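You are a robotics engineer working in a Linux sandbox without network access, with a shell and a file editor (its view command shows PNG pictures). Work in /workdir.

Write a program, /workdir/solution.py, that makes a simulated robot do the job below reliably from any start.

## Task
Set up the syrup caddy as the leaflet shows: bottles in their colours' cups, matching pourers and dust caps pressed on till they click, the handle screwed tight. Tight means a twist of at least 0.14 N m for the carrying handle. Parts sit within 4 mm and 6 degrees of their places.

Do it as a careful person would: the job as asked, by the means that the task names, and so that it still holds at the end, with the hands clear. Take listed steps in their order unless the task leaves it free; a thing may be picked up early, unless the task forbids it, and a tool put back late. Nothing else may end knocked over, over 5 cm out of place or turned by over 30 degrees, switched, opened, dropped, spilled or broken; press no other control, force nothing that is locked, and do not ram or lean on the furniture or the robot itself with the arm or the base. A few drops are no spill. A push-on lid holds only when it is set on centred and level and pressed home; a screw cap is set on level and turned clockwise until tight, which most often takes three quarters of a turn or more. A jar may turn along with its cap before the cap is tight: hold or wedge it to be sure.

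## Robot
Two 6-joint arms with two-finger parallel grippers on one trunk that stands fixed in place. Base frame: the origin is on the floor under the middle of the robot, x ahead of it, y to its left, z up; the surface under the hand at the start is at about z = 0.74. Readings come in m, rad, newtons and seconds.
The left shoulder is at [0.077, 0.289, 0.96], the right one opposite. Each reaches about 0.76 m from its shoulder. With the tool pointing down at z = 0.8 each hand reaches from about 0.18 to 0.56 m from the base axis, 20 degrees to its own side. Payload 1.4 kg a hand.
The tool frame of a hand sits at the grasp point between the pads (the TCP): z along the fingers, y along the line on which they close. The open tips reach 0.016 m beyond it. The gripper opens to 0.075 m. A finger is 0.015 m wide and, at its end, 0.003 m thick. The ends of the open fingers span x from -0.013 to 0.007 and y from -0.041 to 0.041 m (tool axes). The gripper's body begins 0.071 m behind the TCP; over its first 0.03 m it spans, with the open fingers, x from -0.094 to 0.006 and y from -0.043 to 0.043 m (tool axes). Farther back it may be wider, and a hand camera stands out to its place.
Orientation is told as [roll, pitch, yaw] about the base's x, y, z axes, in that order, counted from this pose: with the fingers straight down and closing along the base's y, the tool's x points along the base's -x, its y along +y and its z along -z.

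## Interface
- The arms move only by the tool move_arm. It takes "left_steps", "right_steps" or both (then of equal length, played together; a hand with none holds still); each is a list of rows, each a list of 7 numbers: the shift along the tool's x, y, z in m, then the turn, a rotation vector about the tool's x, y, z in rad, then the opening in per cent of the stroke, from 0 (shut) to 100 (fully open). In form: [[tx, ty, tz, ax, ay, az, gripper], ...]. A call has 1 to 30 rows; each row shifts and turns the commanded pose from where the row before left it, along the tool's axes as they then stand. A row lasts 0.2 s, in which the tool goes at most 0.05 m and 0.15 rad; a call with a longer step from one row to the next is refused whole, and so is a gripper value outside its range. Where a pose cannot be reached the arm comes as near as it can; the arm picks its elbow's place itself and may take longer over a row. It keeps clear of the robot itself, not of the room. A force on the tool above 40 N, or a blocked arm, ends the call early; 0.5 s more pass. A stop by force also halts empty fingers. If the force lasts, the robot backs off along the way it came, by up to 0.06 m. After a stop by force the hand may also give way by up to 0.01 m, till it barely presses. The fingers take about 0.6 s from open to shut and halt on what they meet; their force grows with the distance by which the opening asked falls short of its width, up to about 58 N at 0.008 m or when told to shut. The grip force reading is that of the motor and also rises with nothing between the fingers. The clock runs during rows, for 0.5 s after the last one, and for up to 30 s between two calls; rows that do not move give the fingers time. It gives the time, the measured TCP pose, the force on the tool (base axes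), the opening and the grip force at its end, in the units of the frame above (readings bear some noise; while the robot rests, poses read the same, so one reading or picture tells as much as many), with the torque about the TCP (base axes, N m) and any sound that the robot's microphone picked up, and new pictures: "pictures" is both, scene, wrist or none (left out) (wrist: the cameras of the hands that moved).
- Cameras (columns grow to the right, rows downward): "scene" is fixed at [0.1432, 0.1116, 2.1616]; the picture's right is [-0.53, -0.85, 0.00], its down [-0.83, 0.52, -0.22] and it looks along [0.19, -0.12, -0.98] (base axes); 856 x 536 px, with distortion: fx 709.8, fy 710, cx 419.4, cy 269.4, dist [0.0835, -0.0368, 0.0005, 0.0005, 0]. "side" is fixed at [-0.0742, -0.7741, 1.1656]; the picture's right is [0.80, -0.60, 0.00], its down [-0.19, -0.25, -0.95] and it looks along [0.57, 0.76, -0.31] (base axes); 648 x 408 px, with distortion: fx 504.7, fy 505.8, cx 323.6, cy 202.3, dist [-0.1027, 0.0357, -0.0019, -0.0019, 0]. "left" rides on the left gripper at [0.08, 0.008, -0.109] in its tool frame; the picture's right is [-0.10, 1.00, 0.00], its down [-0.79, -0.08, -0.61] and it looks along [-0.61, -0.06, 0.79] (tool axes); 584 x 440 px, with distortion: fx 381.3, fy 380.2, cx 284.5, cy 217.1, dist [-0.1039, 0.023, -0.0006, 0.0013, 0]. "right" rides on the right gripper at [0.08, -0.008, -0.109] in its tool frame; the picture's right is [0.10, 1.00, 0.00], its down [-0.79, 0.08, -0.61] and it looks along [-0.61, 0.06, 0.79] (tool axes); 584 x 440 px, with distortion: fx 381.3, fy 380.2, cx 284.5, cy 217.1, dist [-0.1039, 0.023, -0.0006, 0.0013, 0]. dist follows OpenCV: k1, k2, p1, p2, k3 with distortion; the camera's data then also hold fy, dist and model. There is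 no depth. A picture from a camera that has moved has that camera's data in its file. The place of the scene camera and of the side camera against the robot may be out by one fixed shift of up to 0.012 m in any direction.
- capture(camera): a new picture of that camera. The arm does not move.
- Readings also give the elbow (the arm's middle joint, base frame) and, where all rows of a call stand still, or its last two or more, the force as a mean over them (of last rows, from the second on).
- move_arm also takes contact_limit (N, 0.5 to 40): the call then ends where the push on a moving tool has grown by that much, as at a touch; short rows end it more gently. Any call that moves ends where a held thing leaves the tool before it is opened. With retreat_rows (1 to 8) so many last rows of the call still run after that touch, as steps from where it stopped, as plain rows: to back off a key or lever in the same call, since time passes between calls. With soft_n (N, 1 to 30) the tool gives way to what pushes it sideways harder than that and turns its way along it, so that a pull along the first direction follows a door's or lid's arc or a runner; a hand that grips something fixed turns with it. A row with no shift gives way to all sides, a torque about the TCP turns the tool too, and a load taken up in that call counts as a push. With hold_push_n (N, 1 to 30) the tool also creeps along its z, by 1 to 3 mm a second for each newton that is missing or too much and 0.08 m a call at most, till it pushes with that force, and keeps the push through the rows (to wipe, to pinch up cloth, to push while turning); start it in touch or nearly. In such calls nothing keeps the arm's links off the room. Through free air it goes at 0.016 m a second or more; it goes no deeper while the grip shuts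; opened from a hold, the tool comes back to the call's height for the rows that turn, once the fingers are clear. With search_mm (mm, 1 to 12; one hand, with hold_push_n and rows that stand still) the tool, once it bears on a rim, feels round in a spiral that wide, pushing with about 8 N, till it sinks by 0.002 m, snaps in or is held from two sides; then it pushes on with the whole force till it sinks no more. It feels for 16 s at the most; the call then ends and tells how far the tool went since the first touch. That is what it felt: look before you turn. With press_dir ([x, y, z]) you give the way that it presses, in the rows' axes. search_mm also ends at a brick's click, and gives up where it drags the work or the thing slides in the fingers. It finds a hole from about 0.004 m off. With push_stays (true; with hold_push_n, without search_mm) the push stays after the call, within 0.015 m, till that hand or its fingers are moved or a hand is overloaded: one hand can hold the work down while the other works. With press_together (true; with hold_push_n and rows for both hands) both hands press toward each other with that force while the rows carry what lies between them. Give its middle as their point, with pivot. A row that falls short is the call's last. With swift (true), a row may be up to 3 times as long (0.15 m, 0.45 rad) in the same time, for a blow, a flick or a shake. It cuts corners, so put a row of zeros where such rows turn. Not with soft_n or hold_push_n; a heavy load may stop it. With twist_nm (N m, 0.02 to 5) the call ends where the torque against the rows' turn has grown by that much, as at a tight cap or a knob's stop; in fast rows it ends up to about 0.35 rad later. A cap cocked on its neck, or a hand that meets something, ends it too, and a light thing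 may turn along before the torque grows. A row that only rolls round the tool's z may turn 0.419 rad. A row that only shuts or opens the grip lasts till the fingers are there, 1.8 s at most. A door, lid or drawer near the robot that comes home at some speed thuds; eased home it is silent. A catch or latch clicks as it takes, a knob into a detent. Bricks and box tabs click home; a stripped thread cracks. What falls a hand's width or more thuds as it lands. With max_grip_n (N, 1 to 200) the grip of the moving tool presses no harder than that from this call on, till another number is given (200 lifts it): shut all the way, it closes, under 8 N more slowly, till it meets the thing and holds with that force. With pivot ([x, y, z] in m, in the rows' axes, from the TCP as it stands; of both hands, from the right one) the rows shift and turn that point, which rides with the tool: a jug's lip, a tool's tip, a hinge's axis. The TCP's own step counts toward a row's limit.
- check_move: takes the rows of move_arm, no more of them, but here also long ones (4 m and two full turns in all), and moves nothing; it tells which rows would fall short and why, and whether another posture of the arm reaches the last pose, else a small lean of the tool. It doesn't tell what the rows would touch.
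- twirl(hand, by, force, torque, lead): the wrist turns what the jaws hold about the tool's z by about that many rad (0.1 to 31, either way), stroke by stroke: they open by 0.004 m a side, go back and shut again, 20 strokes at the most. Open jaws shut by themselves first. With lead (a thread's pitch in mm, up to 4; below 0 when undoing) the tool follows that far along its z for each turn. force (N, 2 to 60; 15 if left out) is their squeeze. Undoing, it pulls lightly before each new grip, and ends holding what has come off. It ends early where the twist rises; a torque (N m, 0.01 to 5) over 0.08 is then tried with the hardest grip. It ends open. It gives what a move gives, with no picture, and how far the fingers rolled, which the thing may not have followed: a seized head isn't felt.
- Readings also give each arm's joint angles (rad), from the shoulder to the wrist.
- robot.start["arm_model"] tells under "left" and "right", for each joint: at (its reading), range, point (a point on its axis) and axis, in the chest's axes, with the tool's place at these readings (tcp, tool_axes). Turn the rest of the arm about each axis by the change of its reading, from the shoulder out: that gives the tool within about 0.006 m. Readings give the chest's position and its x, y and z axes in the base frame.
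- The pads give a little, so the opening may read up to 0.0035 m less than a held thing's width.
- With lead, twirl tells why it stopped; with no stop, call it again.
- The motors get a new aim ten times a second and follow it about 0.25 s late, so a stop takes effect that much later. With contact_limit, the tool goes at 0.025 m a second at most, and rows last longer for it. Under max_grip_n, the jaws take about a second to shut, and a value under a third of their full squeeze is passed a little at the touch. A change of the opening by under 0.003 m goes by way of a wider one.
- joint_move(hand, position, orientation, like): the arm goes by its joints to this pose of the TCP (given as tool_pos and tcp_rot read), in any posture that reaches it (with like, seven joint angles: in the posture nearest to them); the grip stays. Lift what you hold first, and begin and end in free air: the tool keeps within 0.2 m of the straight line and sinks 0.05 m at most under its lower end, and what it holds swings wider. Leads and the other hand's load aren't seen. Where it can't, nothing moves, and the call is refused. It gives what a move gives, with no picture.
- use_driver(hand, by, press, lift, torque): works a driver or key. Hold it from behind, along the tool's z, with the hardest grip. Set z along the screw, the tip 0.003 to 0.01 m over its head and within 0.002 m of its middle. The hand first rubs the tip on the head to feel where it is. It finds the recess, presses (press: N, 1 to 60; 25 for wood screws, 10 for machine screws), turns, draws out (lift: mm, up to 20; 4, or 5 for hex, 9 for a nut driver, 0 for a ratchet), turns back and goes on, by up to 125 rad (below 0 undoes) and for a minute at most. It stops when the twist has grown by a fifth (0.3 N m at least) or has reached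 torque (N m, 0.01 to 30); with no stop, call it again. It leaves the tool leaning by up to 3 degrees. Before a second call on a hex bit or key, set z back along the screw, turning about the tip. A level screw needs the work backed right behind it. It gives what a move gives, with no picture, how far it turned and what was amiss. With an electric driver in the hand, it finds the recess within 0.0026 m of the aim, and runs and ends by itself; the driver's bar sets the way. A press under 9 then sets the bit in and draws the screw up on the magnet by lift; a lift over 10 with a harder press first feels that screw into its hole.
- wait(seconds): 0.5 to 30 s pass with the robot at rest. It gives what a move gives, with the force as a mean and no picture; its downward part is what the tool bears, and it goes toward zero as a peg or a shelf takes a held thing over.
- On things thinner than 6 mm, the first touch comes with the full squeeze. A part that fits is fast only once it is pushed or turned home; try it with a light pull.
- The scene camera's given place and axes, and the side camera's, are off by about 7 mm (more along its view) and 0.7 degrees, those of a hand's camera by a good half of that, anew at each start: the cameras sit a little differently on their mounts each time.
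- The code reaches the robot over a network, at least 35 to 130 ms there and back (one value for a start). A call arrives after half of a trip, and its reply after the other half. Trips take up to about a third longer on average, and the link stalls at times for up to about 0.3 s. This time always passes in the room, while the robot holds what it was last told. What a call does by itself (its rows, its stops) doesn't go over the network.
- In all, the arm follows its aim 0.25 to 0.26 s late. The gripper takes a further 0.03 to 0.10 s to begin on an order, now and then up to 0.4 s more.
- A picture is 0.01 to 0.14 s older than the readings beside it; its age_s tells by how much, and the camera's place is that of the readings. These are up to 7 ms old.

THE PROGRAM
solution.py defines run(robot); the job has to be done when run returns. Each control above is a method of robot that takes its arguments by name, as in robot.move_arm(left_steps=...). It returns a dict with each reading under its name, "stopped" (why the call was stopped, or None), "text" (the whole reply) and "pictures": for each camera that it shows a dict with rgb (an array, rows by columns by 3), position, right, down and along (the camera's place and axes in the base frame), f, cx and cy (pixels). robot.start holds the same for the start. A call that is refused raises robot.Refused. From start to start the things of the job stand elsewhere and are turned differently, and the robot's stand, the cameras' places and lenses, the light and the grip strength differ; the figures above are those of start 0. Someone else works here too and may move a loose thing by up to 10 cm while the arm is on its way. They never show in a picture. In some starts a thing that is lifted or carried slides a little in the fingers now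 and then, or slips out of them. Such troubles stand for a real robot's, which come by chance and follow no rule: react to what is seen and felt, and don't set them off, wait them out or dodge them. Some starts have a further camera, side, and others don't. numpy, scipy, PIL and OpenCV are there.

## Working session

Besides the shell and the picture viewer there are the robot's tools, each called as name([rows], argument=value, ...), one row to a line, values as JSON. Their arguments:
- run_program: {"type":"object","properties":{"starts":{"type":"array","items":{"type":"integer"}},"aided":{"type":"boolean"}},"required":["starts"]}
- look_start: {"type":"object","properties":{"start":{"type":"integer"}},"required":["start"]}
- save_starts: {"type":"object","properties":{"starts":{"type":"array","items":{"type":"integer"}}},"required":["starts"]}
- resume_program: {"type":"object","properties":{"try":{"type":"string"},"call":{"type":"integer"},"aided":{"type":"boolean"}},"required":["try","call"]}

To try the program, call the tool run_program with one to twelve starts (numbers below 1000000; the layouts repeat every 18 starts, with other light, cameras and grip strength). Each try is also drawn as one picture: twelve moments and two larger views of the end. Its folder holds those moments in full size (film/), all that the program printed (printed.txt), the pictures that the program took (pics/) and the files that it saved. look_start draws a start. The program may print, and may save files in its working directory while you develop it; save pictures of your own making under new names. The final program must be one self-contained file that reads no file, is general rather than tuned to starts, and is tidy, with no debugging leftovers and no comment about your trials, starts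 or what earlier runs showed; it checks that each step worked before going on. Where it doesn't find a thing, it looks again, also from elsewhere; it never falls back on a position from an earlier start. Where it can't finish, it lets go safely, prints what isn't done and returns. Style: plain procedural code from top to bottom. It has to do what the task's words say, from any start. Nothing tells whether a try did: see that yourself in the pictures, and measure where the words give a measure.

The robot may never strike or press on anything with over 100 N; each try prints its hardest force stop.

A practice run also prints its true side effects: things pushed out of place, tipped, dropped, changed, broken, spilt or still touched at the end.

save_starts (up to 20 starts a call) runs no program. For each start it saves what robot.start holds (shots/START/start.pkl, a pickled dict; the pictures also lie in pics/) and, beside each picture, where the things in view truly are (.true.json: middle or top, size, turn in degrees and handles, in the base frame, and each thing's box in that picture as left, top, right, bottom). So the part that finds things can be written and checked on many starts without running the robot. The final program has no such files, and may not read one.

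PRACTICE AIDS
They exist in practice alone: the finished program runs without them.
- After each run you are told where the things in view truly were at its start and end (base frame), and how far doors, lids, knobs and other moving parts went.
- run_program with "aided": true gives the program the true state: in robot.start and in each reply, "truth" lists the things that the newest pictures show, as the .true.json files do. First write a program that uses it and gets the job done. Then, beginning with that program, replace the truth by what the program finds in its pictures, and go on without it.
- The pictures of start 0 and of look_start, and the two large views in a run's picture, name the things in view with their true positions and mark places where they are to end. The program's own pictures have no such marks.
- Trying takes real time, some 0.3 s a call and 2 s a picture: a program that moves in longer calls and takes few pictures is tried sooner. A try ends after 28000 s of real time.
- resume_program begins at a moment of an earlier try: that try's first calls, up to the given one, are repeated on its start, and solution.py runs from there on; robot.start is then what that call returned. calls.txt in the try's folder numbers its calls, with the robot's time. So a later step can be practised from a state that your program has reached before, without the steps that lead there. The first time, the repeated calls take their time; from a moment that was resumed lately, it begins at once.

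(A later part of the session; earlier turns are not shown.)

```bash
cd /workdir && cat src/b_vision.py
```

```text
# ---------------------------------------------------------------- pictures

def camera_pose(picture):
    return frame(picture["position"], squared([picture["right"], picture["down"], picture["along"]]))


def make_view(camera, picture):
    """A picture with its colour cast taken out, and its lens."""
    rgb = picture["rgb"].astype(np.float32)
    some = rgb[::4, ::4].reshape(-1, 3)
    top = some.max(1)
    grey = some[(top > np.median(top)) & (top < 250) & (some.min(1) > 0.65 * top)]
    if len(grey) > 50:
        rgb /= np.median(grey / grey.mean(1, keepdims=True), 0)
    return {"camera": camera + " camera", "rgb": rgb, "maps": {},
            "hsv": cv2.cvtColor(cv2.GaussianBlur(rgb, (0, 0), 0.7), cv2.COLOR_RGB2HSV),
            "focal": np.array([picture["f"], picture.get("fy", picture["f"])]),
            "middle": np.array([picture["cx"], picture["cy"]]),
            "lens": np.array(picture.get("dist", np.zeros(5)), float)}


def paint_map(view, paint):
    """For each pixel, from 0 to 1, how much it looks like this paint."""
    if paint not in view["maps"]:
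        low, high, least = PAINTS[paint]
        hue, saturation, value = cv2.split(view["hsv"])
        inside = (high - low) / 2 - abs((hue - (high + low) / 2 + 180) % 360 - 180)
        if paint == "knob":
            inside = np.minimum(inside, 30 * (0.6 - value / np.percentile(value, 80)))
        view["maps"][paint] = (np.clip(0.5 + inside / 6, 0, 1) * np.clip(0.5 + (saturation - least) / 0.2, 0, 1)
                               * np.clip((value * saturation - 4) / 8, 0, 1)).astype(np.float32)
    return view["maps"][paint]


def project(view, points):
    seen = carry(inverse(pose_of(view["camera"])), points)
    depth = np.maximum(seen[..., 2], 0.01)
    x, y = seen[..., 0] / depth, seen[..., 1] / depth
    k1, k2, p1, p2, k3 = view["lens"]
    r = np.minimum(x * x + y * y, 1.5)
    k = 1 + r * (k1 + r * (k2 + r * k3)) + 2 * np.clip(p1 * y + p2 * x, -0.1, 0.1)
    return np.stack([x * k + p2 * r, y * k + p1 * r], -1) * view["focal"] + view["middle"]


def pixel_rates(view, points):
    """For each point, the 2 x 3 change of its pixel with its place."""
    steps = project(view, points[:, None] + 0.01 * MM * np.eye(3)) - project(view, points)[:, None]
    return steps.transpose(0, 2, 1) / (0.01 * MM)


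def sample(image, pixels):
    """The image's values at a table (rows by columns by 2) of pixels; zero outside of it."""
    pixels = np.clip(pixels, -10, 5000).astype(np.float32)
    return cv2.remap(image, pixels[..., 0], pixels[..., 1], cv2.INTER_LINEAR)


def hand_pieces(hand, opening):
    """The hand as convex pieces of eight corners each, in tool axes."""
    def box(xs, ys, zs):
        return np.array([[x, y, z] for z in zs for y in ys for x in xs]) * MM

    pieces = []
    for side in (-1, 1):
        inner = side * opening / MM / 2
        sections = [box([front, 7], [inner, inner + side * thick], [z]) for z, front, thick in FINGER]
        pieces += [np.vstack(pair) for pair in zip(sections, sections[1:])]
    half = max(43, opening / MM / 2 + 26)
    pieces += [box([-94, 8], [-half, half], [-75, -64]), box([-94, 8], [-43, 43], [-98, -75]),
               box([-76, -12], [-31, 31], [-230, -98])]
    lens = NODE[hand + " camera"]["pose"][:3, 3]
    return pieces + [box([-95, 0], [-6, 6], [-20, 0]) + lens, box([-12, 22], [-14, 14], [-24, 12]) + lens]


def open_sight(view):
    """1 where neither the robot nor the picture's border is in the way."""
    height, width = view["rgb"].shape[:2]
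    free = np.zeros((height, width), np.uint8)
    free[2:-2, 2:-2] = 1
    eye = inverse(pose_of(view["camera"]))
    for hand, arm in ARM.items():
        pieces = [carry(pose_of(hand), piece) for piece in hand_pieces(hand, arm["opening"])]
        if view["camera"] == hand + " camera":
            pieces = pieces[:-2]
        for piece in pieces:
            if carry(eye, piece)[:, 2].max() > 0.02:
                corners = np.clip(project(view, piece), -9000, 9000).round().astype(np.int32)
                cv2.fillConvexPoly(free, cv2.convexHull(corners), 0)
    return cv2.erode(free, np.ones((5, 5), np.uint8)).astype(np.float32)


# ---------------------------------------------------------------- outlines

def profile_edges(profile, eye, spacing):
    """Where a turned profile shows an edge from the eye's place.

    Gives runs of radius, height, angle, the edge's direction (out, up, round), the direction
    away from its paint (out, up) and that paint.
    """
    corners = np.array([point[:2] for point in profile]) * MM
    paints = [None] + [point[2] for point in profile[:-1]] + [None]
    along = np.vstack([[0, 0], unit(np.diff(corners, axis=0)), [0, 0]])
    away, bearing = np.hypot(eye[0], eye[1]), np.arctan2(eye[1], eye[0])
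    runs = []
    for k, (radius, height) in enumerate(corners):
        (out0, up0), (out1, up1) = along[k], along[k + 1]
        if radius > 0:
            angles = np.linspace(-np.pi, np.pi, int(max(10, 2 * np.pi * radius / spacing)), endpoint=False)
            before = up0 * (away * np.cos(angles) - radius) - out0 * (eye[2] - height) > 0
            after = up1 * (away * np.cos(angles) - radius) - out1 * (eye[2] - height) > 0
            bulges = out0 * up1 - up0 * out1 >= 0
            for mine, other, side in ((before, after, 0), (after, before, 1)):
                paint = paints[k + side]
                border = paint != "plain" and paints[k + 1 - side] == "plain"
                shown = angles[mine & np.where(other, border, bulges)] + bearing
                runs.append((radius, height, shown, (0, 0, 1), along[k + side] * (1 - 2 * side), paint))
        if up1 > 0.2:
            grazing = (radius + out1 * (eye[2] - height) / up1) / max(away, MM)
            count = int(np.linalg.norm(corners[k + 1] - corners[k]) / spacing)
            if abs(grazing) < 1 and count:
                line = corners[k] + np.outer((np.arange(count) + 0.5) / count, corners[k + 1] - corners[k])
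                for side in (-1, 1):
                    shown = np.full(count, bearing + side * np.arccos(grazing))
                    runs.append((line[:, 0], line[:, 1], shown, (out1, up1, 0), (up1, -out1), paints[k + 1]))
    return [run for run in runs if len(run[2]) and run[5] not in (None, "glass")]


def blocked(profile, eye, points):
    """Which points a turned profile hides from the eye, all in the profile's own frame."""
    corners = np.array([point[:2] for point in profile]) * MM
    rays = points - eye
    a, b, c = (rays[:, :2] ** 2).sum(1), rays[:, :2] @ eye[:2], eye[:2] @ eye[:2]
    near = np.flatnonzero(c - b * b / np.maximum(a, 1e-12) < corners[:, 0].max() ** 2)
    a, b, rise = a[near, None], b[near, None], rays[near, 2:]
    (radius, height), (out, up) = corners[:-1].T, np.diff(corners, axis=0).T
    wide = up * radius + out * (eye[2] - height)
    qa, qb, qc = up ** 2 * a - (out * rise) ** 2 + 1e-30, up ** 2 * b - wide * out * rise, up ** 2 * c - wide ** 2
    square = qb * qb - qa * qc
    end = 1 - MM / np.linalg.norm(rays[near], axis=1, keepdims=True)
    hidden = np.zeros(len(points), bool)
    for sign in (-1, 1):
        t = np.clip((-qb + sign * np.sqrt(np.maximum(square, 0))) / qa, -1, 2)
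        wider, higher = np.sqrt(np.maximum(a * t * t + 2 * b * t + c, 0)) - radius, eye[2] + t * rise - height
        share, aside = np.array([wider * out + higher * up, wider * up - higher * out]) / (out ** 2 + up ** 2)
        hidden[near] |= ((abs(aside) < 1e-3) & (t > 0) & (t < end) & (share >= 0) & (share <= 1)).any(1)
    return hidden


def in_sight(view, points, owners):
    """Which points of some things are in the picture with nothing in front of them."""
    camera, free, owners = pose_of(view["camera"]), open_sight(view), np.broadcast_to(owners, len(points))
    cell = np.clip(project(view, points).round().astype(int), 0, np.array(free.shape[::-1]) - 1)
    shown = (free[cell[:, 1], cell[:, 0]] > 0) & ((points - camera[:3, 3]) @ camera[:3, 2] > 0.04)
    for name in things():
        back = inverse(pose_of(name))
        for profile in SHAPES[NODE[name]["kind"]]:
            tried = shown & ((owners != name) | (profile[0][2] != "glass"))
            shown[tried] = ~blocked(profile, carry(back, camera[:3, 3]), carry(back, points[tried]))
        if NODE[name]["parent"] in ("rack", "sleeve"):
            shown &= (owners != name) | (points[:, 2] > TABLE + RACK_SIZE[2] - MM)
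    return shown


def outlines(view, names=None):
    """The edge points of the things that should show in a view, as a table of columns."""
    camera = pose_of(view["camera"])
    parts = [(np.zeros((0, 3)),) * 3 + (np.zeros(0, str),) * 2]
    for name in names or things():
        pose, node = pose_of(name), NODE[name]
        eye = carry(inverse(pose), camera[:3, 3])
        for profile in SHAPES[node["kind"]]:
            distance = np.linalg.norm(eye - UP * np.clip(eye[2], 0, profile[-1][1] * MM))
            for radius, height, angles, along, away, paint in profile_edges(profile, eye, 4 * distance / view["focal"][0]):
                out = np.c_[np.cos(angles), np.sin(angles)] @ pose[:3, :2].T
                about = np.c_[-np.sin(angles), np.cos(angles)] @ pose[:3, :2].T
                axis = pose[:3, 2]
                parts.append((pose[:3, 3] + (out.T * radius).T + np.outer(height, axis),
                              along[0] * out + along[1] * axis + along[2] * about, away[0] * out + away[1] * axis,
                              np.full(len(out), paint.replace("own", node["colour"])), np.full(len(out), name)))
    point, along, away, paint, owner = (np.concatenate(column) for column in zip(*parts))
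    shown = in_sight(view, point, owner)
    rates = pixel_rates(view, point[shown])
    normal = unit(np.einsum("nij,nj->ni", rates, along[shown])) @ [[0, 1], [-1, 0]]
    normal *= np.sign(np.einsum("ni,nij,nj->n", normal, rates, away[shown]))[:, None]
    pull = np.einsum("ni,nij->nj", normal, rates)
    return {"pixel": project(view, point[shown]), "normal": normal, "paint": paint[shown], "owner": owner[shown],
            "point": point[shown], "rate": np.hstack([pull, np.cross(point[shown], pull)]),
            "coloured": np.isin(paint[shown], list(PAINTS))}


def find_edges(view, edges, reach):
    """How far along its normal each edge point's match lies, and whether it has one."""
    steps = np.arange(-reach - 4, reach + 4.1, 0.5)
    lines = edges["pixel"][:, None] + edges["normal"][:, None] * steps[:, None]
    change = 2 * np.linalg.norm(gaussian_filter1d(sample(view["rgb"], lines), 1.2, axis=1, order=1), axis=2)
    strength = change / 20
    for paint in set(edges["paint"]) & set(PAINTS):
        mine = edges["paint"] == paint
        strength[mine] = -7.5 * gaussian_filter1d(sample(paint_map(view, paint), lines[mine]), 3, axis=1, order=1)
    each = np.arange(len(lines))
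    rough = np.argmax(strength * np.exp(-0.5 * (steps / reach) ** 2) * (abs(steps) <= reach), 1)
    best = np.argmax(change * np.exp(-0.5 * ((steps - steps[rough, None]) / 2) ** 4), 1).clip(1, len(steps) - 2)
    low, peak, high = (change[each, best + k] for k in (-1, 0, 1))
    fine = np.clip(0.25 * (low - high) / np.minimum(low - 2 * peak + high, -1e-6), -0.5, 0.5)
    return steps[best] + fine, strength[each, rough] > 0.35


def find_shift(view, edges, chosen, spread):
    """The shift in the picture that best lays some coloured outlines on their paints."""
    stride = max(2.0, spread / 8)
    steps = np.arange(-np.ceil(3 * spread / stride), np.ceil(3 * spread / stride) + 1) * stride
    shifts = np.stack(np.meshgrid(steps, steps), -1).reshape(-1, 1, 2)
    chosen = np.flatnonzero(chosen)
    chosen, score = chosen[::1 + len(chosen) // 400], 0
    for paint in set(edges["paint"][chosen]):
        mine = chosen[edges["paint"][chosen] == paint]
        soft = cv2.GaussianBlur(paint_map(view, paint), (0, 0), stride)
        for side in (-1, 1):
            probes = edges["pixel"][mine] + side * 1.5 * stride * edges["normal"][mine]
            score = score - side * sample(soft, probes + shifts).sum(1) / len(chosen)
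    return shifts[np.argmax(score - 0.01 * (shifts[:, 0] ** 2).sum(1) / spread ** 2), 0]


def evidence(view, edges, misses, weights):
    """What the edges' misses tell about the filter's error terms.

    Each thing's outline may be a little shifted or swollen as a whole without that counting.
    """
    size, camera = len(FILTER["cov"]), motion_of(view["camera"])
    information, pull = np.zeros((size, size)), np.zeros(size)
    for name in set(edges["owner"][weights > 0]):
        mine = edges["owner"] == name
        table = np.c_[edges["rate"][mine], misses[mine], edges["normal"][mine], np.ones(mine.sum())]
        sums = table.T @ (table * weights[mine, None])
        sums = sums[:7, :7] - sums[:7, 7:] @ np.linalg.solve(sums[7:, 7:] + np.eye(3) / 0.35 ** 2, sums[7:, :7])
        moves = motion_of(name) - camera
        information += moves.T @ sums[:6, :6] @ moves
        pull += moves.T @ sums[:6, 6]
    return information, pull


def pixel_spread(view, edges, cov):
    """How unsure each edge point's place in the picture is."""
    spread, camera = np.zeros(len(edges["owner"])), motion_of(view["camera"])
    for name in set(edges["owner"]):
        mine, moves = edges["owner"] == name, motion_of(name) - camera
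        spread[mine] = np.sqrt(abs((edges["rate"][mine] @ (moves @ cov @ moves.T) * edges["rate"][mine]).sum(1)))
    return spread


def match(view):
    """Refines the filter with a view. Gives, for each thing in sight, the share of its outline found."""
    done, cov, support = np.zeros(len(FILTER["cov"])), FILTER["cov"], {}
    for together in (True, False):
        edges = outlines(view)
        spread = pixel_spread(view, edges, cov)
        bearer = {name: [link for link in lineage(name) if link not in ARM][-1] for name in things()}
        held = np.array([lineage(name)[-1] in ARM for name in edges["owner"]], bool)
        groups = held if together else np.array([bearer[name] for name in edges["owner"]])
        misses, weights = np.zeros(len(spread)), np.zeros(len(spread))
        for group in set(groups[edges["coloured"]]):
            mine = (groups == group) & edges["coloured"]
            doubt = np.percentile(spread[mine], 50 if together else 90)
            if mine.sum() > 10 and (doubt > 3 or done.any()):
                misses[mine] = edges["normal"][mine] @ find_shift(view, edges, mine, np.clip(doubt, 3, 45))
                weights[mine] = 1 / mine.sum() / (9 if together else 2)
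        if weights.any():
            done, cov = weigh_in(*evidence(view, edges, misses, weights), done)
    for reach in (9, 6, 4, 2.5, 2.5):
        edges = outlines(view)
        if not len(edges["owner"]):
            break
        misses, found = find_edges(view, edges, reach)
        found &= edges["coloured"] | (reach < 5)
        weights = found / (1 + (3 * misses / reach) ** 2) / (reach / 2.5) ** 2
        refracted = np.char.endswith(edges["paint"], "syrup")
        weights[refracted | (edges["paint"] == "knob")] *= 0.03
        support = {}
        for name in set(edges["owner"]):
            mine = edges["owner"] == name
            told = mine & edges["coloured"] & ~refracted
            told = told if told.sum() >= 8 else mine
            if told.sum() >= 8:
                support[name] = np.mean((found & (abs(misses) < 0.6 * reach))[told])
            if support.get(name, 0) < 0.3 and reach < 5:
                weights[mine] = 0
        done, cov = weigh_in(*evidence(view, edges, misses, weights), done)
    FILTER["cov"] = cov
    return support


def find_slide(view, name):
    """Moves a held part down its axis to where the edges across that axis fit best."""
    held, slides, scores = NODE[name]["pose"], np.arange(-3, 26, 1.5) * MM, []
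    for slide in slides:
        NODE[name]["pose"] = held @ frame(-slide * UP)
        edges = outlines(view, [name])
        weights = (unit(edges["rate"][:, :3]) @ pose_of(name)[:3, 2]) ** 2 * np.isin(edges["paint"], COLOURS + ["knob"])
        misses, found = find_edges(view, edges, 5) if weights.any() else (0, 0)
        scores.append(np.sum(weights * found / (1 + (misses / 2) ** 2)) / (weights.sum() + 2) - 3 * abs(slide))
    note("   slide", round(slides[np.argmax(scores)] * 1e3, 1), "".join(str(int(np.clip(x * 10, 0, 9))) for x in scores))  # dbg
    NODE[name]["pose"] = held @ frame(-slides[np.argmax(scores)] * (max(scores) > 0.2) * UP)


def match_rod(view, empty=None):
    """Refines the filter with the two edges of the handle's rod. Tells whether they were clear.

    A view from the same place without the rod, if given, takes the background out.
    """
    pose, eye = pose_of("handle"), place_of(view["camera"])
    heights = np.arange(15, 170, 3) * MM
    axis, aside = carry(pose, np.outer(heights, UP)), unit(np.cross(pose[:3, 3] - eye, pose[:3, 2]))
    step, radius = 0.2 * MM, SHAPES["handle"][0][3][0] * MM
    shown = in_sight(view, axis + (radius + MM) * aside, "handle") & in_sight(view, axis - (radius + MM) * aside, "handle")
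    if shown.sum() < 12:
        return False
    heights, axis = heights[shown], axis[shown]
    strip = sample(view["rgb"] - (0 if empty is None else empty["rgb"] * np.median(view["rgb"] / (empty["rgb"] + 1e-3))),
                   project(view, axis[:, None] + np.arange(-200, 201)[:, None] * step * aside))
    change = np.linalg.norm(gaussian_filter1d(gaussian_filter1d(strip, 2, axis=1, order=1), 0.7, axis=0), axis=2)
    change = change / (change + 6)
    ends = np.stack(np.meshgrid(np.arange(-130, 131), np.arange(-90, 91)), -1).reshape(-1, 2)
    share = (heights - heights[0]) / np.ptp(heights)
    middles = 200 + ends @ [1 - share, share]

    def along(image, side):
        return image[np.arange(len(axis)), (middles + side * radius / step).round().astype(int)].mean(1)

    score = np.sqrt(along(change, -1) * along(change, 1))
    if empty is not None:
        new = cv2.erode(np.linalg.norm(strip, axis=2), np.ones((1, 9)))
        score *= 2 * along(cv2.blur(new / (new + 30), (50, 1)), 0)
    best = np.argmax(score)
    rival = score[abs((ends - ends[best]).mean(1)) * step > 2.5 * MM].max()
    note("rod", view["camera"], (ends[best] * step * 1e3).round(1), (heights[[0, -1]] * 1e3).round(), round(score[best], 2), round(rival, 2))  # dbg
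    if score[best] < 1.15 * rival + 0.02:
        return False
    moves = motion_of("handle") - motion_of(view["camera"])
    tell([np.r_[aside, np.cross(point, aside)] @ moves for point in axis[[0, -1]]], ends[best] * step, 0.25 * MM)
    return True


def match_fingertips(view, hand):
    """Finds where a hand's camera sits from the two fingertips. Tells whether they were clear."""
    pose = pose_of(hand)
    tips = carry(pose, [(FINGERTIP + [0, ARM[hand]["opening"] / 2, 0]) * [1, side, 1] for side in (-1, 1)])
    expected, seen = project(view, tips), []
    for pixel, ahead in zip(expected, unit(pixel_rates(view, tips) @ pose[:3, 2])):
        left, top = (pixel - 35).astype(int)
        patch = view["rgb"][top:top + 70, left:left + 70].max(2)
        patch = cv2.resize(patch, None, fx=4, fy=4, interpolation=cv2.INTER_CUBIC)
        dark, light = np.percentile(patch, [2, 60])
        count, labels, stats, _ = cv2.connectedComponentsWithStats((patch < (dark + light) / 2).astype(np.uint8))
        if count < 2 or dark > 0.65 * light:
            return False
        finger = (np.argwhere(labels == 1 + np.argmax(stats[1:, 4]))[:, ::-1] + 0.5) / 4 - 0.5 + [left, top]
        seen.append(finger[finger @ ahead > (finger @ ahead).max() - 3].mean(0))
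    span, wanted = seen[1] - seen[0], expected[1] - expected[0]
    if unit(span) @ unit(wanted) < np.cos(1.5 * DEG) or abs(np.linalg.norm(span) / np.linalg.norm(wanted) - 1) > 0.14:
        return False
    done = np.zeros(len(FILTER["cov"]))
    for _ in range(3):
        pull = pixel_rates(view, tips).reshape(4, 3)
        rates = np.hstack([pull, np.cross(tips.repeat(2, 0), pull)]) @ (motion_of(hand) - motion_of(view["camera"]))
        misses = (seen - project(view, tips)).ravel()
        done, cov = weigh_in(rates.T @ rates / 0.6 ** 2, rates.T @ misses / 0.6 ** 2, done)
        tips, pose = carry(pose_of(hand) @ inverse(pose), tips), pose_of(hand)
    FILTER["cov"] = cov
    return True


# ---------------------------------------------------------------- searching the table

GRID_STEP = 3 * MM
GRID = np.stack(np.meshgrid(np.arange(0.2, 0.86, GRID_STEP), np.arange(-0.68, 0.68, GRID_STEP), TABLE,
                            indexing="ij"), -1)[:, :, 0]
# What shows of a part from above: its paint, and a ring's radius and height in mm.
MARKS = {"cup": ("own", 25, 18), "bottle": ("own syrup", 15, 75), "pourer": ("own", 11, 28), "cap": ("own", 5, 16)}


def plan_view(view, paints, height):
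    """Where on the grid over the table any of some paints shows at a height."""
    pixels = project(view, GRID + height * UP)
    return cv2.blur(np.max([sample(paint_map(view, paint), pixels) for paint in paints], 0), (2, 2), anchor=(0, 0))


def find_pattern(layers, yaws, allowed=1):
    """The pose on the table at which layers of (plan view, weight, points) score best, and that score."""
    best = (-np.inf, None)
    for yaw in yaws:
        score = np.zeros(GRID.shape[:2], np.float32)
        for plan, weight, points in layers:
            padded = np.pad(plan * np.float32(weight / len(points)), 70)
            for row, column, _ in (np.array(points) @ turn(yaw * UP).T / GRID_STEP + 70).astype(int):
                score += padded[row:row + score.shape[0], column:column + score.shape[1]]
        score = score * allowed
        cell = np.unravel_index(np.argmax(score), score.shape)
        if score[cell] > best[0]:
            best = (score[cell], frame(GRID[cell], turn(yaw * UP)))
    return best[1], best[0]


def circle(radius, count, middle=(0, 0, 0)):
    return [middle + radius * heading(2 * np.pi * k / count) for k in range(count)]


def tell_colours(view, patches):
    """Gives each of five patches of points its own colour, and how plain the least plain one was."""
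    scores = np.array([sample(paint_map(view, colour), project(view, np.array(patches))).mean(1) for colour in COLOURS]).T
    places, colours = linear_sum_assignment(-scores)
    return [COLOURS[k] for k in colours], scores[places, colours].min()


def find_caddy(view):
    cups = circle(CUP_CIRCLE, 5)
    rings = [circle(25 * MM, 10, cup) for cup in cups]
    coloured = plan_view(view, COLOURS, 40 * MM)
    pose, score = find_pattern([(coloured, 1, np.vstack(rings)), (coloured, -0.5, circle(15 * MM, 5)),
                                (plan_view(view, ["wood"], 22 * MM), 0.5, circle(-85 * MM, 5))],
                               np.arange(0, 72, 3) * DEG)
    colours, plain = tell_colours(view, [carry(raised(pose, 40 * MM), ring) for ring in rings])
    note("caddy", round(score, 2), colours, round(plain, 2))  # dbg
    if score < 0.8 or plain < 0.3:
        return False
    add_node("caddy", None, pose, spread_of(15, 0, 0, 4), "caddy")
    for cup, colour in zip(cups, colours):
        add_node(colour + " cup", "caddy", frame(cup + 22 * MM * UP), spread_of(), "cup", colour)
    return True


def rack_slot(kind, column):
    return np.array([(column - 2.5) * RACK_PITCH, RACK_ROWS.get(kind, RACK_ROWS["pourer"]), RACK_HEIGHTS[kind]])


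def rack_layers(view):
    """The rack as a pattern: wood inside of its rim and none outside."""
    def rim(margin):
        long, wide, _ = RACK_SIZE / 2 + margin
        return ([[x, side * wide, 0] for x in np.linspace(-0.14, 0.14, 6) for side in (-1, 1)]
                + [[side * long, y, 0] for y in (-0.03, 0, 0.03) for side in (-1, 1)])

    wood = plan_view(view, ["wood"], RACK_SIZE[2])
    return [(wood, 1, rim(-8 * MM)), (wood, -1, rim(12 * MM))]


def find_rack(view):
    slots = [rack_slot(kind, column) for kind in RACK_ROWS for column in range(5)]
    pose, score = find_pattern([(plan_view(view, COLOURS, 40 * MM), 1, slots)] + rack_layers(view), np.arange(0, 360, 2) * DEG)
    rows = {kind: tell_colours(view, [carry(raised(pose, height - RACK_HEIGHTS[kind]), circle(radius, 12, rack_slot(kind, column)))
                                      for column in range(5)])
            for kind, radius, height in (("pourer", 11 * MM, 38 * MM), ("cap", 5 * MM, 46 * MM))}
    note("rack", round(score, 2), rows)  # dbg
    if score < 0.9 or min(plain for _, plain in rows.values()) < 0.04:
        return False
    add_node("rack", None, pose, spread_of(15, 0, 0, 3), "rack")
    for kind, (colours, _) in rows.items():
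        for column, colour in enumerate(colours):
            add_node(f"{colour} {kind}", "rack", frame(rack_slot(kind, column)), spread_of(0.7, 0, 0.2), kind, colour)
    add_node("sleeve", "rack", frame(rack_slot("sleeve", 5.09)), spread_of(1), "sleeve")
    add_node("handle", "sleeve", np.eye(4), spread_of(0.5, 0.5, 1), "handle")
    return True


def find_bottle(view, colour):
    allowed = np.linalg.norm(GRID - place_of("caddy"), axis=2) > CADDY_RADIUS + 10 * MM
    top, foot = plan_view(view, [colour + " syrup"], 80 * MM), plan_view(view, [colour + " syrup"], 18 * MM)
    pose, score = find_pattern([(top, 1, circle(13 * MM, 8) + circle(5 * MM, 4)), (foot, 0.25, circle(10 * MM, 6)),
                                (top, -1, circle(36 * MM, 12))], [0], allowed)
    note("bottle", colour, round(score, 2), pose[:2, 3].round(3))  # dbg
    if score > 0.6:
        add_node(colour + " bottle", None, pose, spread_of(12), "bottle", colour)
    return score > 0.6


def find_again(view, bearer):
    """Looks for the caddy or the rack near its last place, by the parts that are on it now."""
    last, layers = pose_of(bearer), []
    marked = [name for name in riders(bearer) if NODE[name]["kind"] in MARKS]
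    for name in marked:
        paint, radius, height = MARKS[NODE[name]["kind"]]
        middle = carry(inverse(last) @ pose_of(name), height * MM * UP)
        layers.append((plan_view(view, [paint.replace("own", NODE[name]["colour"])], middle[2]),
                       1 / max(5, len(marked)), circle(radius * MM, 8, middle)))
    last_yaw = np.arctan2(last[1, 0], last[0, 0])
    pose, score = find_pattern(layers + (rack_layers(view) if bearer == "rack" else []),
                               last_yaw + np.arange(-60, 61, 2) * DEG, np.linalg.norm(GRID - last[:3, 3], axis=2) < 0.25)
    note("again", bearer, round(score, 2), (gap(last, pose) * 1e3).round())  # dbg
    if score > 0.5:
        add_node(bearer, None, pose, spread_of(8, 0, 0, 3))
    return score > 0.5


def find(view, name):
    if name.endswith("bottle"):
        return "caddy" in NODE and find_bottle(view, name.split()[0])
    if name in NODE:
        return find_again(view, name)
    return find_caddy(view) if name == "caddy" else find_rack(view)
```

```bash
cd /workdir && cat src/c_motion.py src/e_job.py src/z_dev.py
```

```text
# ---------------------------------------------------------------- room to move

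ROOM = 18 * MM


def hull(hand, opening):
    """Points all over a hand, in tool axes."""
    points = []
    for piece in hand_pieces(hand, opening):
        block = piece.reshape(2, 2, 2, 3)
        for axis in range(3):
            near, far = np.moveaxis(block, axis, 0)
            block = np.linspace(near, far, 2 + int(abs(far - near).max() / (12 * MM)), axis=axis)
        points.append(block.reshape(-1, 3))
    return np.vstack(points)


def skin(name):
    """Points all over a part, in its own frame."""
    return np.vstack([circle(radius, 12, height * UP) for radius, foot, top in SOLIDS[NODE[name]["kind"]]
                      for height in np.linspace(foot, top, 2 + int((top - foot) / 15))]) * MM


def obstacles(hand, spared=()):
    """The other hand and the things that this one doesn't hold, each as its kind and the inverse of its pose."""
    other, = set(HANDS) - {hand}
    return ([(NODE[name]["kind"], inverse(pose_of(name))) for name in things() if name not in [*spared, *riders(hand)]]
            + [("hand", inverse(pose_of(other) @ frame([-44 * MM, 0, 0]))), ("camera", inverse(pose_of(other + " camera")))])


def clearance(points, around):
    """How near some points come to the table or to any obstacle, as far as that matters."""
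    least = min(points[:, 2].min() - TABLE, 2 * ROOM)
    middle = points.mean(0)
    extent = np.linalg.norm(points - middle, axis=1).max()
    for kind, back in around:
        if kind not in ("rack", "caddy", "hand") and np.hypot(*carry(back, middle)[:2]) > extent + least + 30 * MM:
            continue
        local = carry(back, points)
        if kind == "rack":
            outside = abs(local - UP * RACK_SIZE[2] / 2) - RACK_SIZE / 2
            least = min(least, (np.linalg.norm(np.maximum(outside, 0), axis=1) + np.minimum(outside.max(1), 0)).min())
        away = np.hypot(local[:, 0], local[:, 1])
        for radius, foot, top in SOLIDS[kind]:
            if away.min() - radius * MM < least:
                out, over = away - radius * MM, abs(local[:, 2] - (foot + top) * MM / 2) - (top - foot) * MM / 2
                least = min(least, np.where((out > 0) & (over > 0), np.hypot(out, over), np.maximum(out, over)).min())
    return least


def bearing_of(hand, place):
    away = place - ARM[hand]["points"][0]
    return np.arctan2(away[1], away[0])


def reachable(hand, pose):
    return solve_joints(hand, pose) is not None


def drawn_in(hand, pose):
    """The pose, moved toward the shoulder as far as the arm's reach asks for."""
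    for _ in range(25):
        if reachable(hand, pose):
            break
        pose = frame(-10 * MM * heading(bearing_of(hand, pose[:3, 3]))) @ pose
    return pose


def between(start, end, step):
    """Poses along the straight way, at most a step apart. A turn counts with a lever of 0.3 m."""
    way = gap(start, end)
    count = int(max(np.linalg.norm(way[:3]), 0.3 * np.linalg.norm(way[3:])) / step) + 1
    return [nudged(start, way * (k + 1) / count) for k in range(count)]


def ways(hand, start, goal):
    """Ways to a goal, the lowest first: straight, over a height, or there also bent toward the shoulder."""
    yield [goal]
    for height in np.arange(max(start[2, 3], goal[2, 3]), TABLE + 0.46, 20 * MM):
        first, last = (drawn_in(hand, raised(pose, height - pose[2, 3])) for pose in (start, goal))
        yield [first, last, goal]
        for share in (0, 0.5, 1):
            bend = nudged(first, share * gap(first, last))
            yield [first, frame(-70 * MM * heading(bearing_of(hand, bend[:3, 3]))) @ bend, last, goal]


def plan_way(hand, goal):
    """Poses that lead to a goal past everything, with what the hand holds."""
    start, around = pose_of(hand), obstacles(hand)
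    points = np.vstack([hull(hand, max(ARM[hand]["opening"], ARM[hand]["grip"]))]
                       + [carry(inverse(start) @ pose_of(name), skin(name)) for name in riders(hand)])
    ends = [(pose[:3, 3], clearance(carry(pose, points), around)) for pose in (start, goal)]

    def better(best, way):
        """Of the best so far and another way, the one that lacks the lesser share of the room wanted."""
        lack, poses = 0, [pose for pair in zip([start] + way, way) for pose in between(*pair, 15 * MM)]
        for pose in poses:
            wanted = min([ROOM] + [room - 2 * MM + 0.1 * np.linalg.norm(pose[:3, 3] - end) for end, room in ends])
            lack = max(lack, (wanted - clearance(carry(pose, points), around)) / (max(wanted, 0) + 4 * MM))
            if lack > best[0] - 0.02:
                return best
        return (lack, way) if all(reachable(hand, pose) for pose in way + poses[3:]) else best

    best, chance = (np.inf, [goal]), np.random.default_rng(0)
    for way in ways(hand, start, goal):
        best = better(best, way)
        if best[0] < 0.05:
            break
    for _ in range(300):
        if best[0] > 0.2:
            bends = [nudged(pose, chance.normal(size=6) * spread_of(15, 12, 0, 5)) for pose in best[1][:-1]]
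            best = better(best, bends + [goal])
    note("way", hand, round(best[0], 2), [p[:3, 3].round(3).tolist() for p in best[1]])  # dbg
    if best[0] > 0.6:
        raise Trouble(f"the {hand} hand has no free way")
    return best[1]


# ---------------------------------------------------------------- moving

def command(robot, hand, aims, step=10 * MM, **options):
    """Leads the commanded pose through some poses, a step to a row. Gives the replies' text."""
    arm, rows, text = ARM[hand], [], ""
    for aim in aims + [aims[-1]]:
        for pose in between(arm["aim"], aim, step):
            row = gap(arm["aim"], pose).reshape(2, 3) @ arm["aim"][:3, :3]
            rows.append(row.ravel().tolist() + [100 * arm["grip"] / STROKE])
            arm["aim"] = nudged(arm["aim"], gap(arm["aim"], pose))
    for first in range(0, len(rows), 30):
        reply = robot.move_arm(**{hand + "_steps": rows[first:first + 30]}, **options)
        take_readings(reply)
        text += reply["text"]
        if reply["stopped"] or "out of reach" in reply["text"]:
            arm["aim"] = arm["read"]
            raise Trouble(f"the {hand} arm stopped: {reply['stopped'] or 'out of reach'}")
    return text


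def aim_for(hand, pose):
    """The pose to command for a true one, allowing for the joints' offsets and for the hand's load."""
    joints, weight = solve_joints(hand, pose), sum(WEIGHTS.get(NODE[name]["kind"], 0) for name in riders(hand))
    if joints is None:
        raise Trouble(f"out of the {hand} arm's reach")
    return forward(hand, joints + weight * forward(hand, joints)[1][2] / JOINT_STIFFNESS)[0]


def move(robot, hand, poses, step=10 * MM):
    return command(robot, hand, [aim_for(hand, pose) for pose in poses], step)


def travel(robot, hand, goal):
    move(robot, hand, plan_way(hand, goal), 25 * MM if riders(hand) else 40 * MM)


def shift(robot, hand, way, about=None):
    """Moves the commanded pose by a shift and by a turn about some point."""
    pivot = frame(ARM[hand]["aim"][:3, 3] + (0 if about is None else about - place_of(hand)))
    return command(robot, hand, [nudged(pivot, way) @ inverse(pivot) @ ARM[hand]["aim"]], 5 * MM)


def settle(robot, hand, goal, point, tolerance):
    """Corrects what friction leaves over, till a point of the tool is where the goal has it."""
    for _ in range(7):
        miss = gap(pose_of(hand) @ frame(point), goal @ frame(point))
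        if np.linalg.norm(miss * [1, 1, 0.5, 0.03, 0.03, 0.01]) < tolerance:
            break
        if np.linalg.norm(miss[:3]) > 15 * MM:
            raise Trouble(f"something holds the {hand} hand off")
        shift(robot, hand, 0.8 * miss, carry(pose_of(hand), point))
    note("settled", _, (miss * 1e3).round(1))  # dbg


def set_grip(robot, hand, opening, force=200):
    ARM[hand]["grip"] = opening
    return command(robot, hand, [ARM[hand]["aim"]], max_grip_n=force)


def park(robot, hand):
    goal = tool_pose([0.25, 0.42 * HANDS[hand], 1.03], 0, 20 * DEG)
    if len(between(pose_of(hand), goal, 30 * MM)) > 1:
        travel(robot, hand, goal)


# ---------------------------------------------------------------- the job

def recover(robot):
    """Frees the hands, notes what has slipped out of them and looks the table over anew."""
    take_readings(robot.wait(seconds=1))
    for hand, arm in ARM.items():
        for name in riders(hand):
            if grips(hand, name):
                move(robot, hand, [drawn_in(hand, raised(pose_of(hand), 30 * MM))], 5 * MM)
            else:
                add_node(name, *NODE[name]["home"], spread_of(2, 1, 2))
        if arm["grip"] == 0 and not riders(hand):
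            set_grip(robot, hand, min(STROKE, arm["opening"] + 25 * MM))
    survey(robot)


def persist(robot, step, *details):
    """Does a step, and where it goes wrong tries it again."""
    checkpoint(f"{step.__name__} {details}")  # dbg
    for attempt in range(5):
        try:
            if attempt:
                recover(robot)
            return step(robot, *details)
        except (Trouble, robot.Refused) as trouble:
            print("Setback:", trouble)
            note("TROUBLE", trouble); robot.capture(camera="scene")  # dbg
    raise Trouble("too many setbacks")


def set_up_caddy(robot):
    if "caddy" not in NODE:  # dbg
     persist(robot, survey)
     for hand in HANDS:
        persist(robot, calibrate, hand)
    if not any(is_done(name) for name in NODE):  # dbg
     persist(robot, bring_caddy)
    while not all(is_done(colour + " bottle") for colour in COLOURS):
        persist(robot, fit_next_bottle)
    farthest_first = sorted(COLOURS, key=lambda colour: -np.linalg.norm(place_of(colour + " cup") - ARM["right"]["points"][0]))
    for kind in ("pourer", "cap"):
        for colour in farthest_first:
            if is_done(f"{colour} {kind}"): continue  # dbg
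            persist(robot, fit, f"{colour} {kind}")
    persist(robot, screw_handle)


def clear_away(robot):
    """Puts back what the hands still hold, and draws them clear."""
    for hand in HANDS:
        for name in riders(hand):
            home = (None, free_place(name, place_of("caddy"))) if hand == "left" else NODE[name]["home"]
            put_down(robot, hand, name, *home)
        park(robot, hand)


def run(robot):
    begin(robot.start)
    for stage, details in ((set_up_caddy, ()), (persist, (clear_away,))):
        try:
            stage(robot, *details)
        except Trouble as trouble:
            print("Giving up:", trouble)
    parts = [f"{colour} {kind}" for kind in ("bottle", "pourer", "cap") for colour in COLOURS] + ["handle"]
    undone = [name for name in parts if not is_done(name)]
    print("Not fitted: " + ", ".join(undone) if undone else "The caddy is set up.")


# ---------------------------------------------------------------- dev tail
import pickle as _pk, zlib as _zl, time as _tm, traceback as _tb, os as _os
np.set_printoptions(suppress=True, linewidth=220)
_D = {"n": 0, "truth": {}, "txt": None, "log": None, "pic": None}


def note(*a):
    if _D["txt"]:
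        print(_D["n"], *a, file=_D["txt"], flush=True)


def _tname(n):
    return {'caddy': 'syrup caddy base'}.get(n, n.replace('bottle', 'syrup bottle').replace('cap', 'dust cap'))


def _state():
    return _zl.compress(_pk.dumps((ARM, NODE, FILTER)), 1)


def checkpoint(tag):
    note("CHECKPOINT", tag)
    open(f"cp_{_D['n']}.bin", "wb").write(_state())


def restore(path):
    for t, s in zip((ARM, NODE, FILTER), _pk.loads(_zl.decompress(open(path, "rb").read()))):
        t.clear(); t.update(s)
    _D["n"] = int(path.split("_")[-1][:-4])


def vs_truth(*names):
    out = []
    for n in names:
        t = _D["truth"].get(_tname(n))
        if t and n in NODE:
            mid = {"caddy": 22, "bottle": 61, "pourer": 35, "cap": 12.4}[NODE[n]["kind"]]
            out.append(f"{n} true {(np.array(t['centre']) * 1e3).astype(int)} tilt {t['tilt']} est-true {((carry(pose_of(n), [0, 0, mid * MM]) - t['centre']) * 1e3).round(1)} est tilt {tilt(pose_of(n)) / DEG:.1f}")
    note("   TRUTH", " | ".join(out))


class _Log:
    def __init__(s, robot):
        s.r, s.start, s.Refused = robot, robot.start, robot.Refused
        _D["txt"], _D["log"] = open("notes.txt", "w"), open("log.pkl", "wb")
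        _pk.dump(dict(n=0, name="start", out=robot.start), _D["log"])

    def __getattr__(s, name):
        fn = getattr(s.r, name)

        def g(**kw):
            out = fn(**kw)
            _D["n"] += 1
            o = dict(out)
            o["pictures"] = {c: {**p, "rgb": cv2.imencode(".png", p["rgb"])[1]} for c, p in out.get("pictures", {}).items()}
            if out.get("pictures"):
                _D["truth"] = {t["name"]: t for t in out.get("truth") or []}
            _pk.dump(dict(n=_D["n"], name=name, kw=kw, out=o, aim={h: ARM[h].get("aim") for h in ARM},
                          state=_state() if out.get("pictures") else None), _D["log"])
            _D["log"].flush()
            extra = [l for l in out["text"].split("\n") if any(w in l.lower() for w in ("click", "thud", "crack", "sound", "heard", "stopped", "short"))]
            if extra or out.get("stopped"):
                note("   !!", out.get("stopped"), extra)
            return out
        return g


_match = match


def match(view, *a, **k):
    t = _tm.process_time()
    sup = _match(view, *a, **k)
    note("   look", view["camera"][:5], "%.1fs" % (_tm.process_time() - t), " ".join(f"{n[0] if ' ' in n else ''}{n.split()[-1][:3].capitalize()}{min(9, int(x * 10))}" for n, x in sorted(sup.items(), key=lambda p: p[0].split()[::-1])))
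    return sup


_run = globals().get("run")


def run(robot):
    robot = _Log(robot)
    t = _tm.time()
    try:
        globals().get("experiment", _run)(robot)
    except Exception:
        note(_tb.format_exc())
        print(_tb.format_exc()[-120:])
    note("END real %.0f s cpu %.0f s" % (_tm.time() - t, _tm.process_time()))
```

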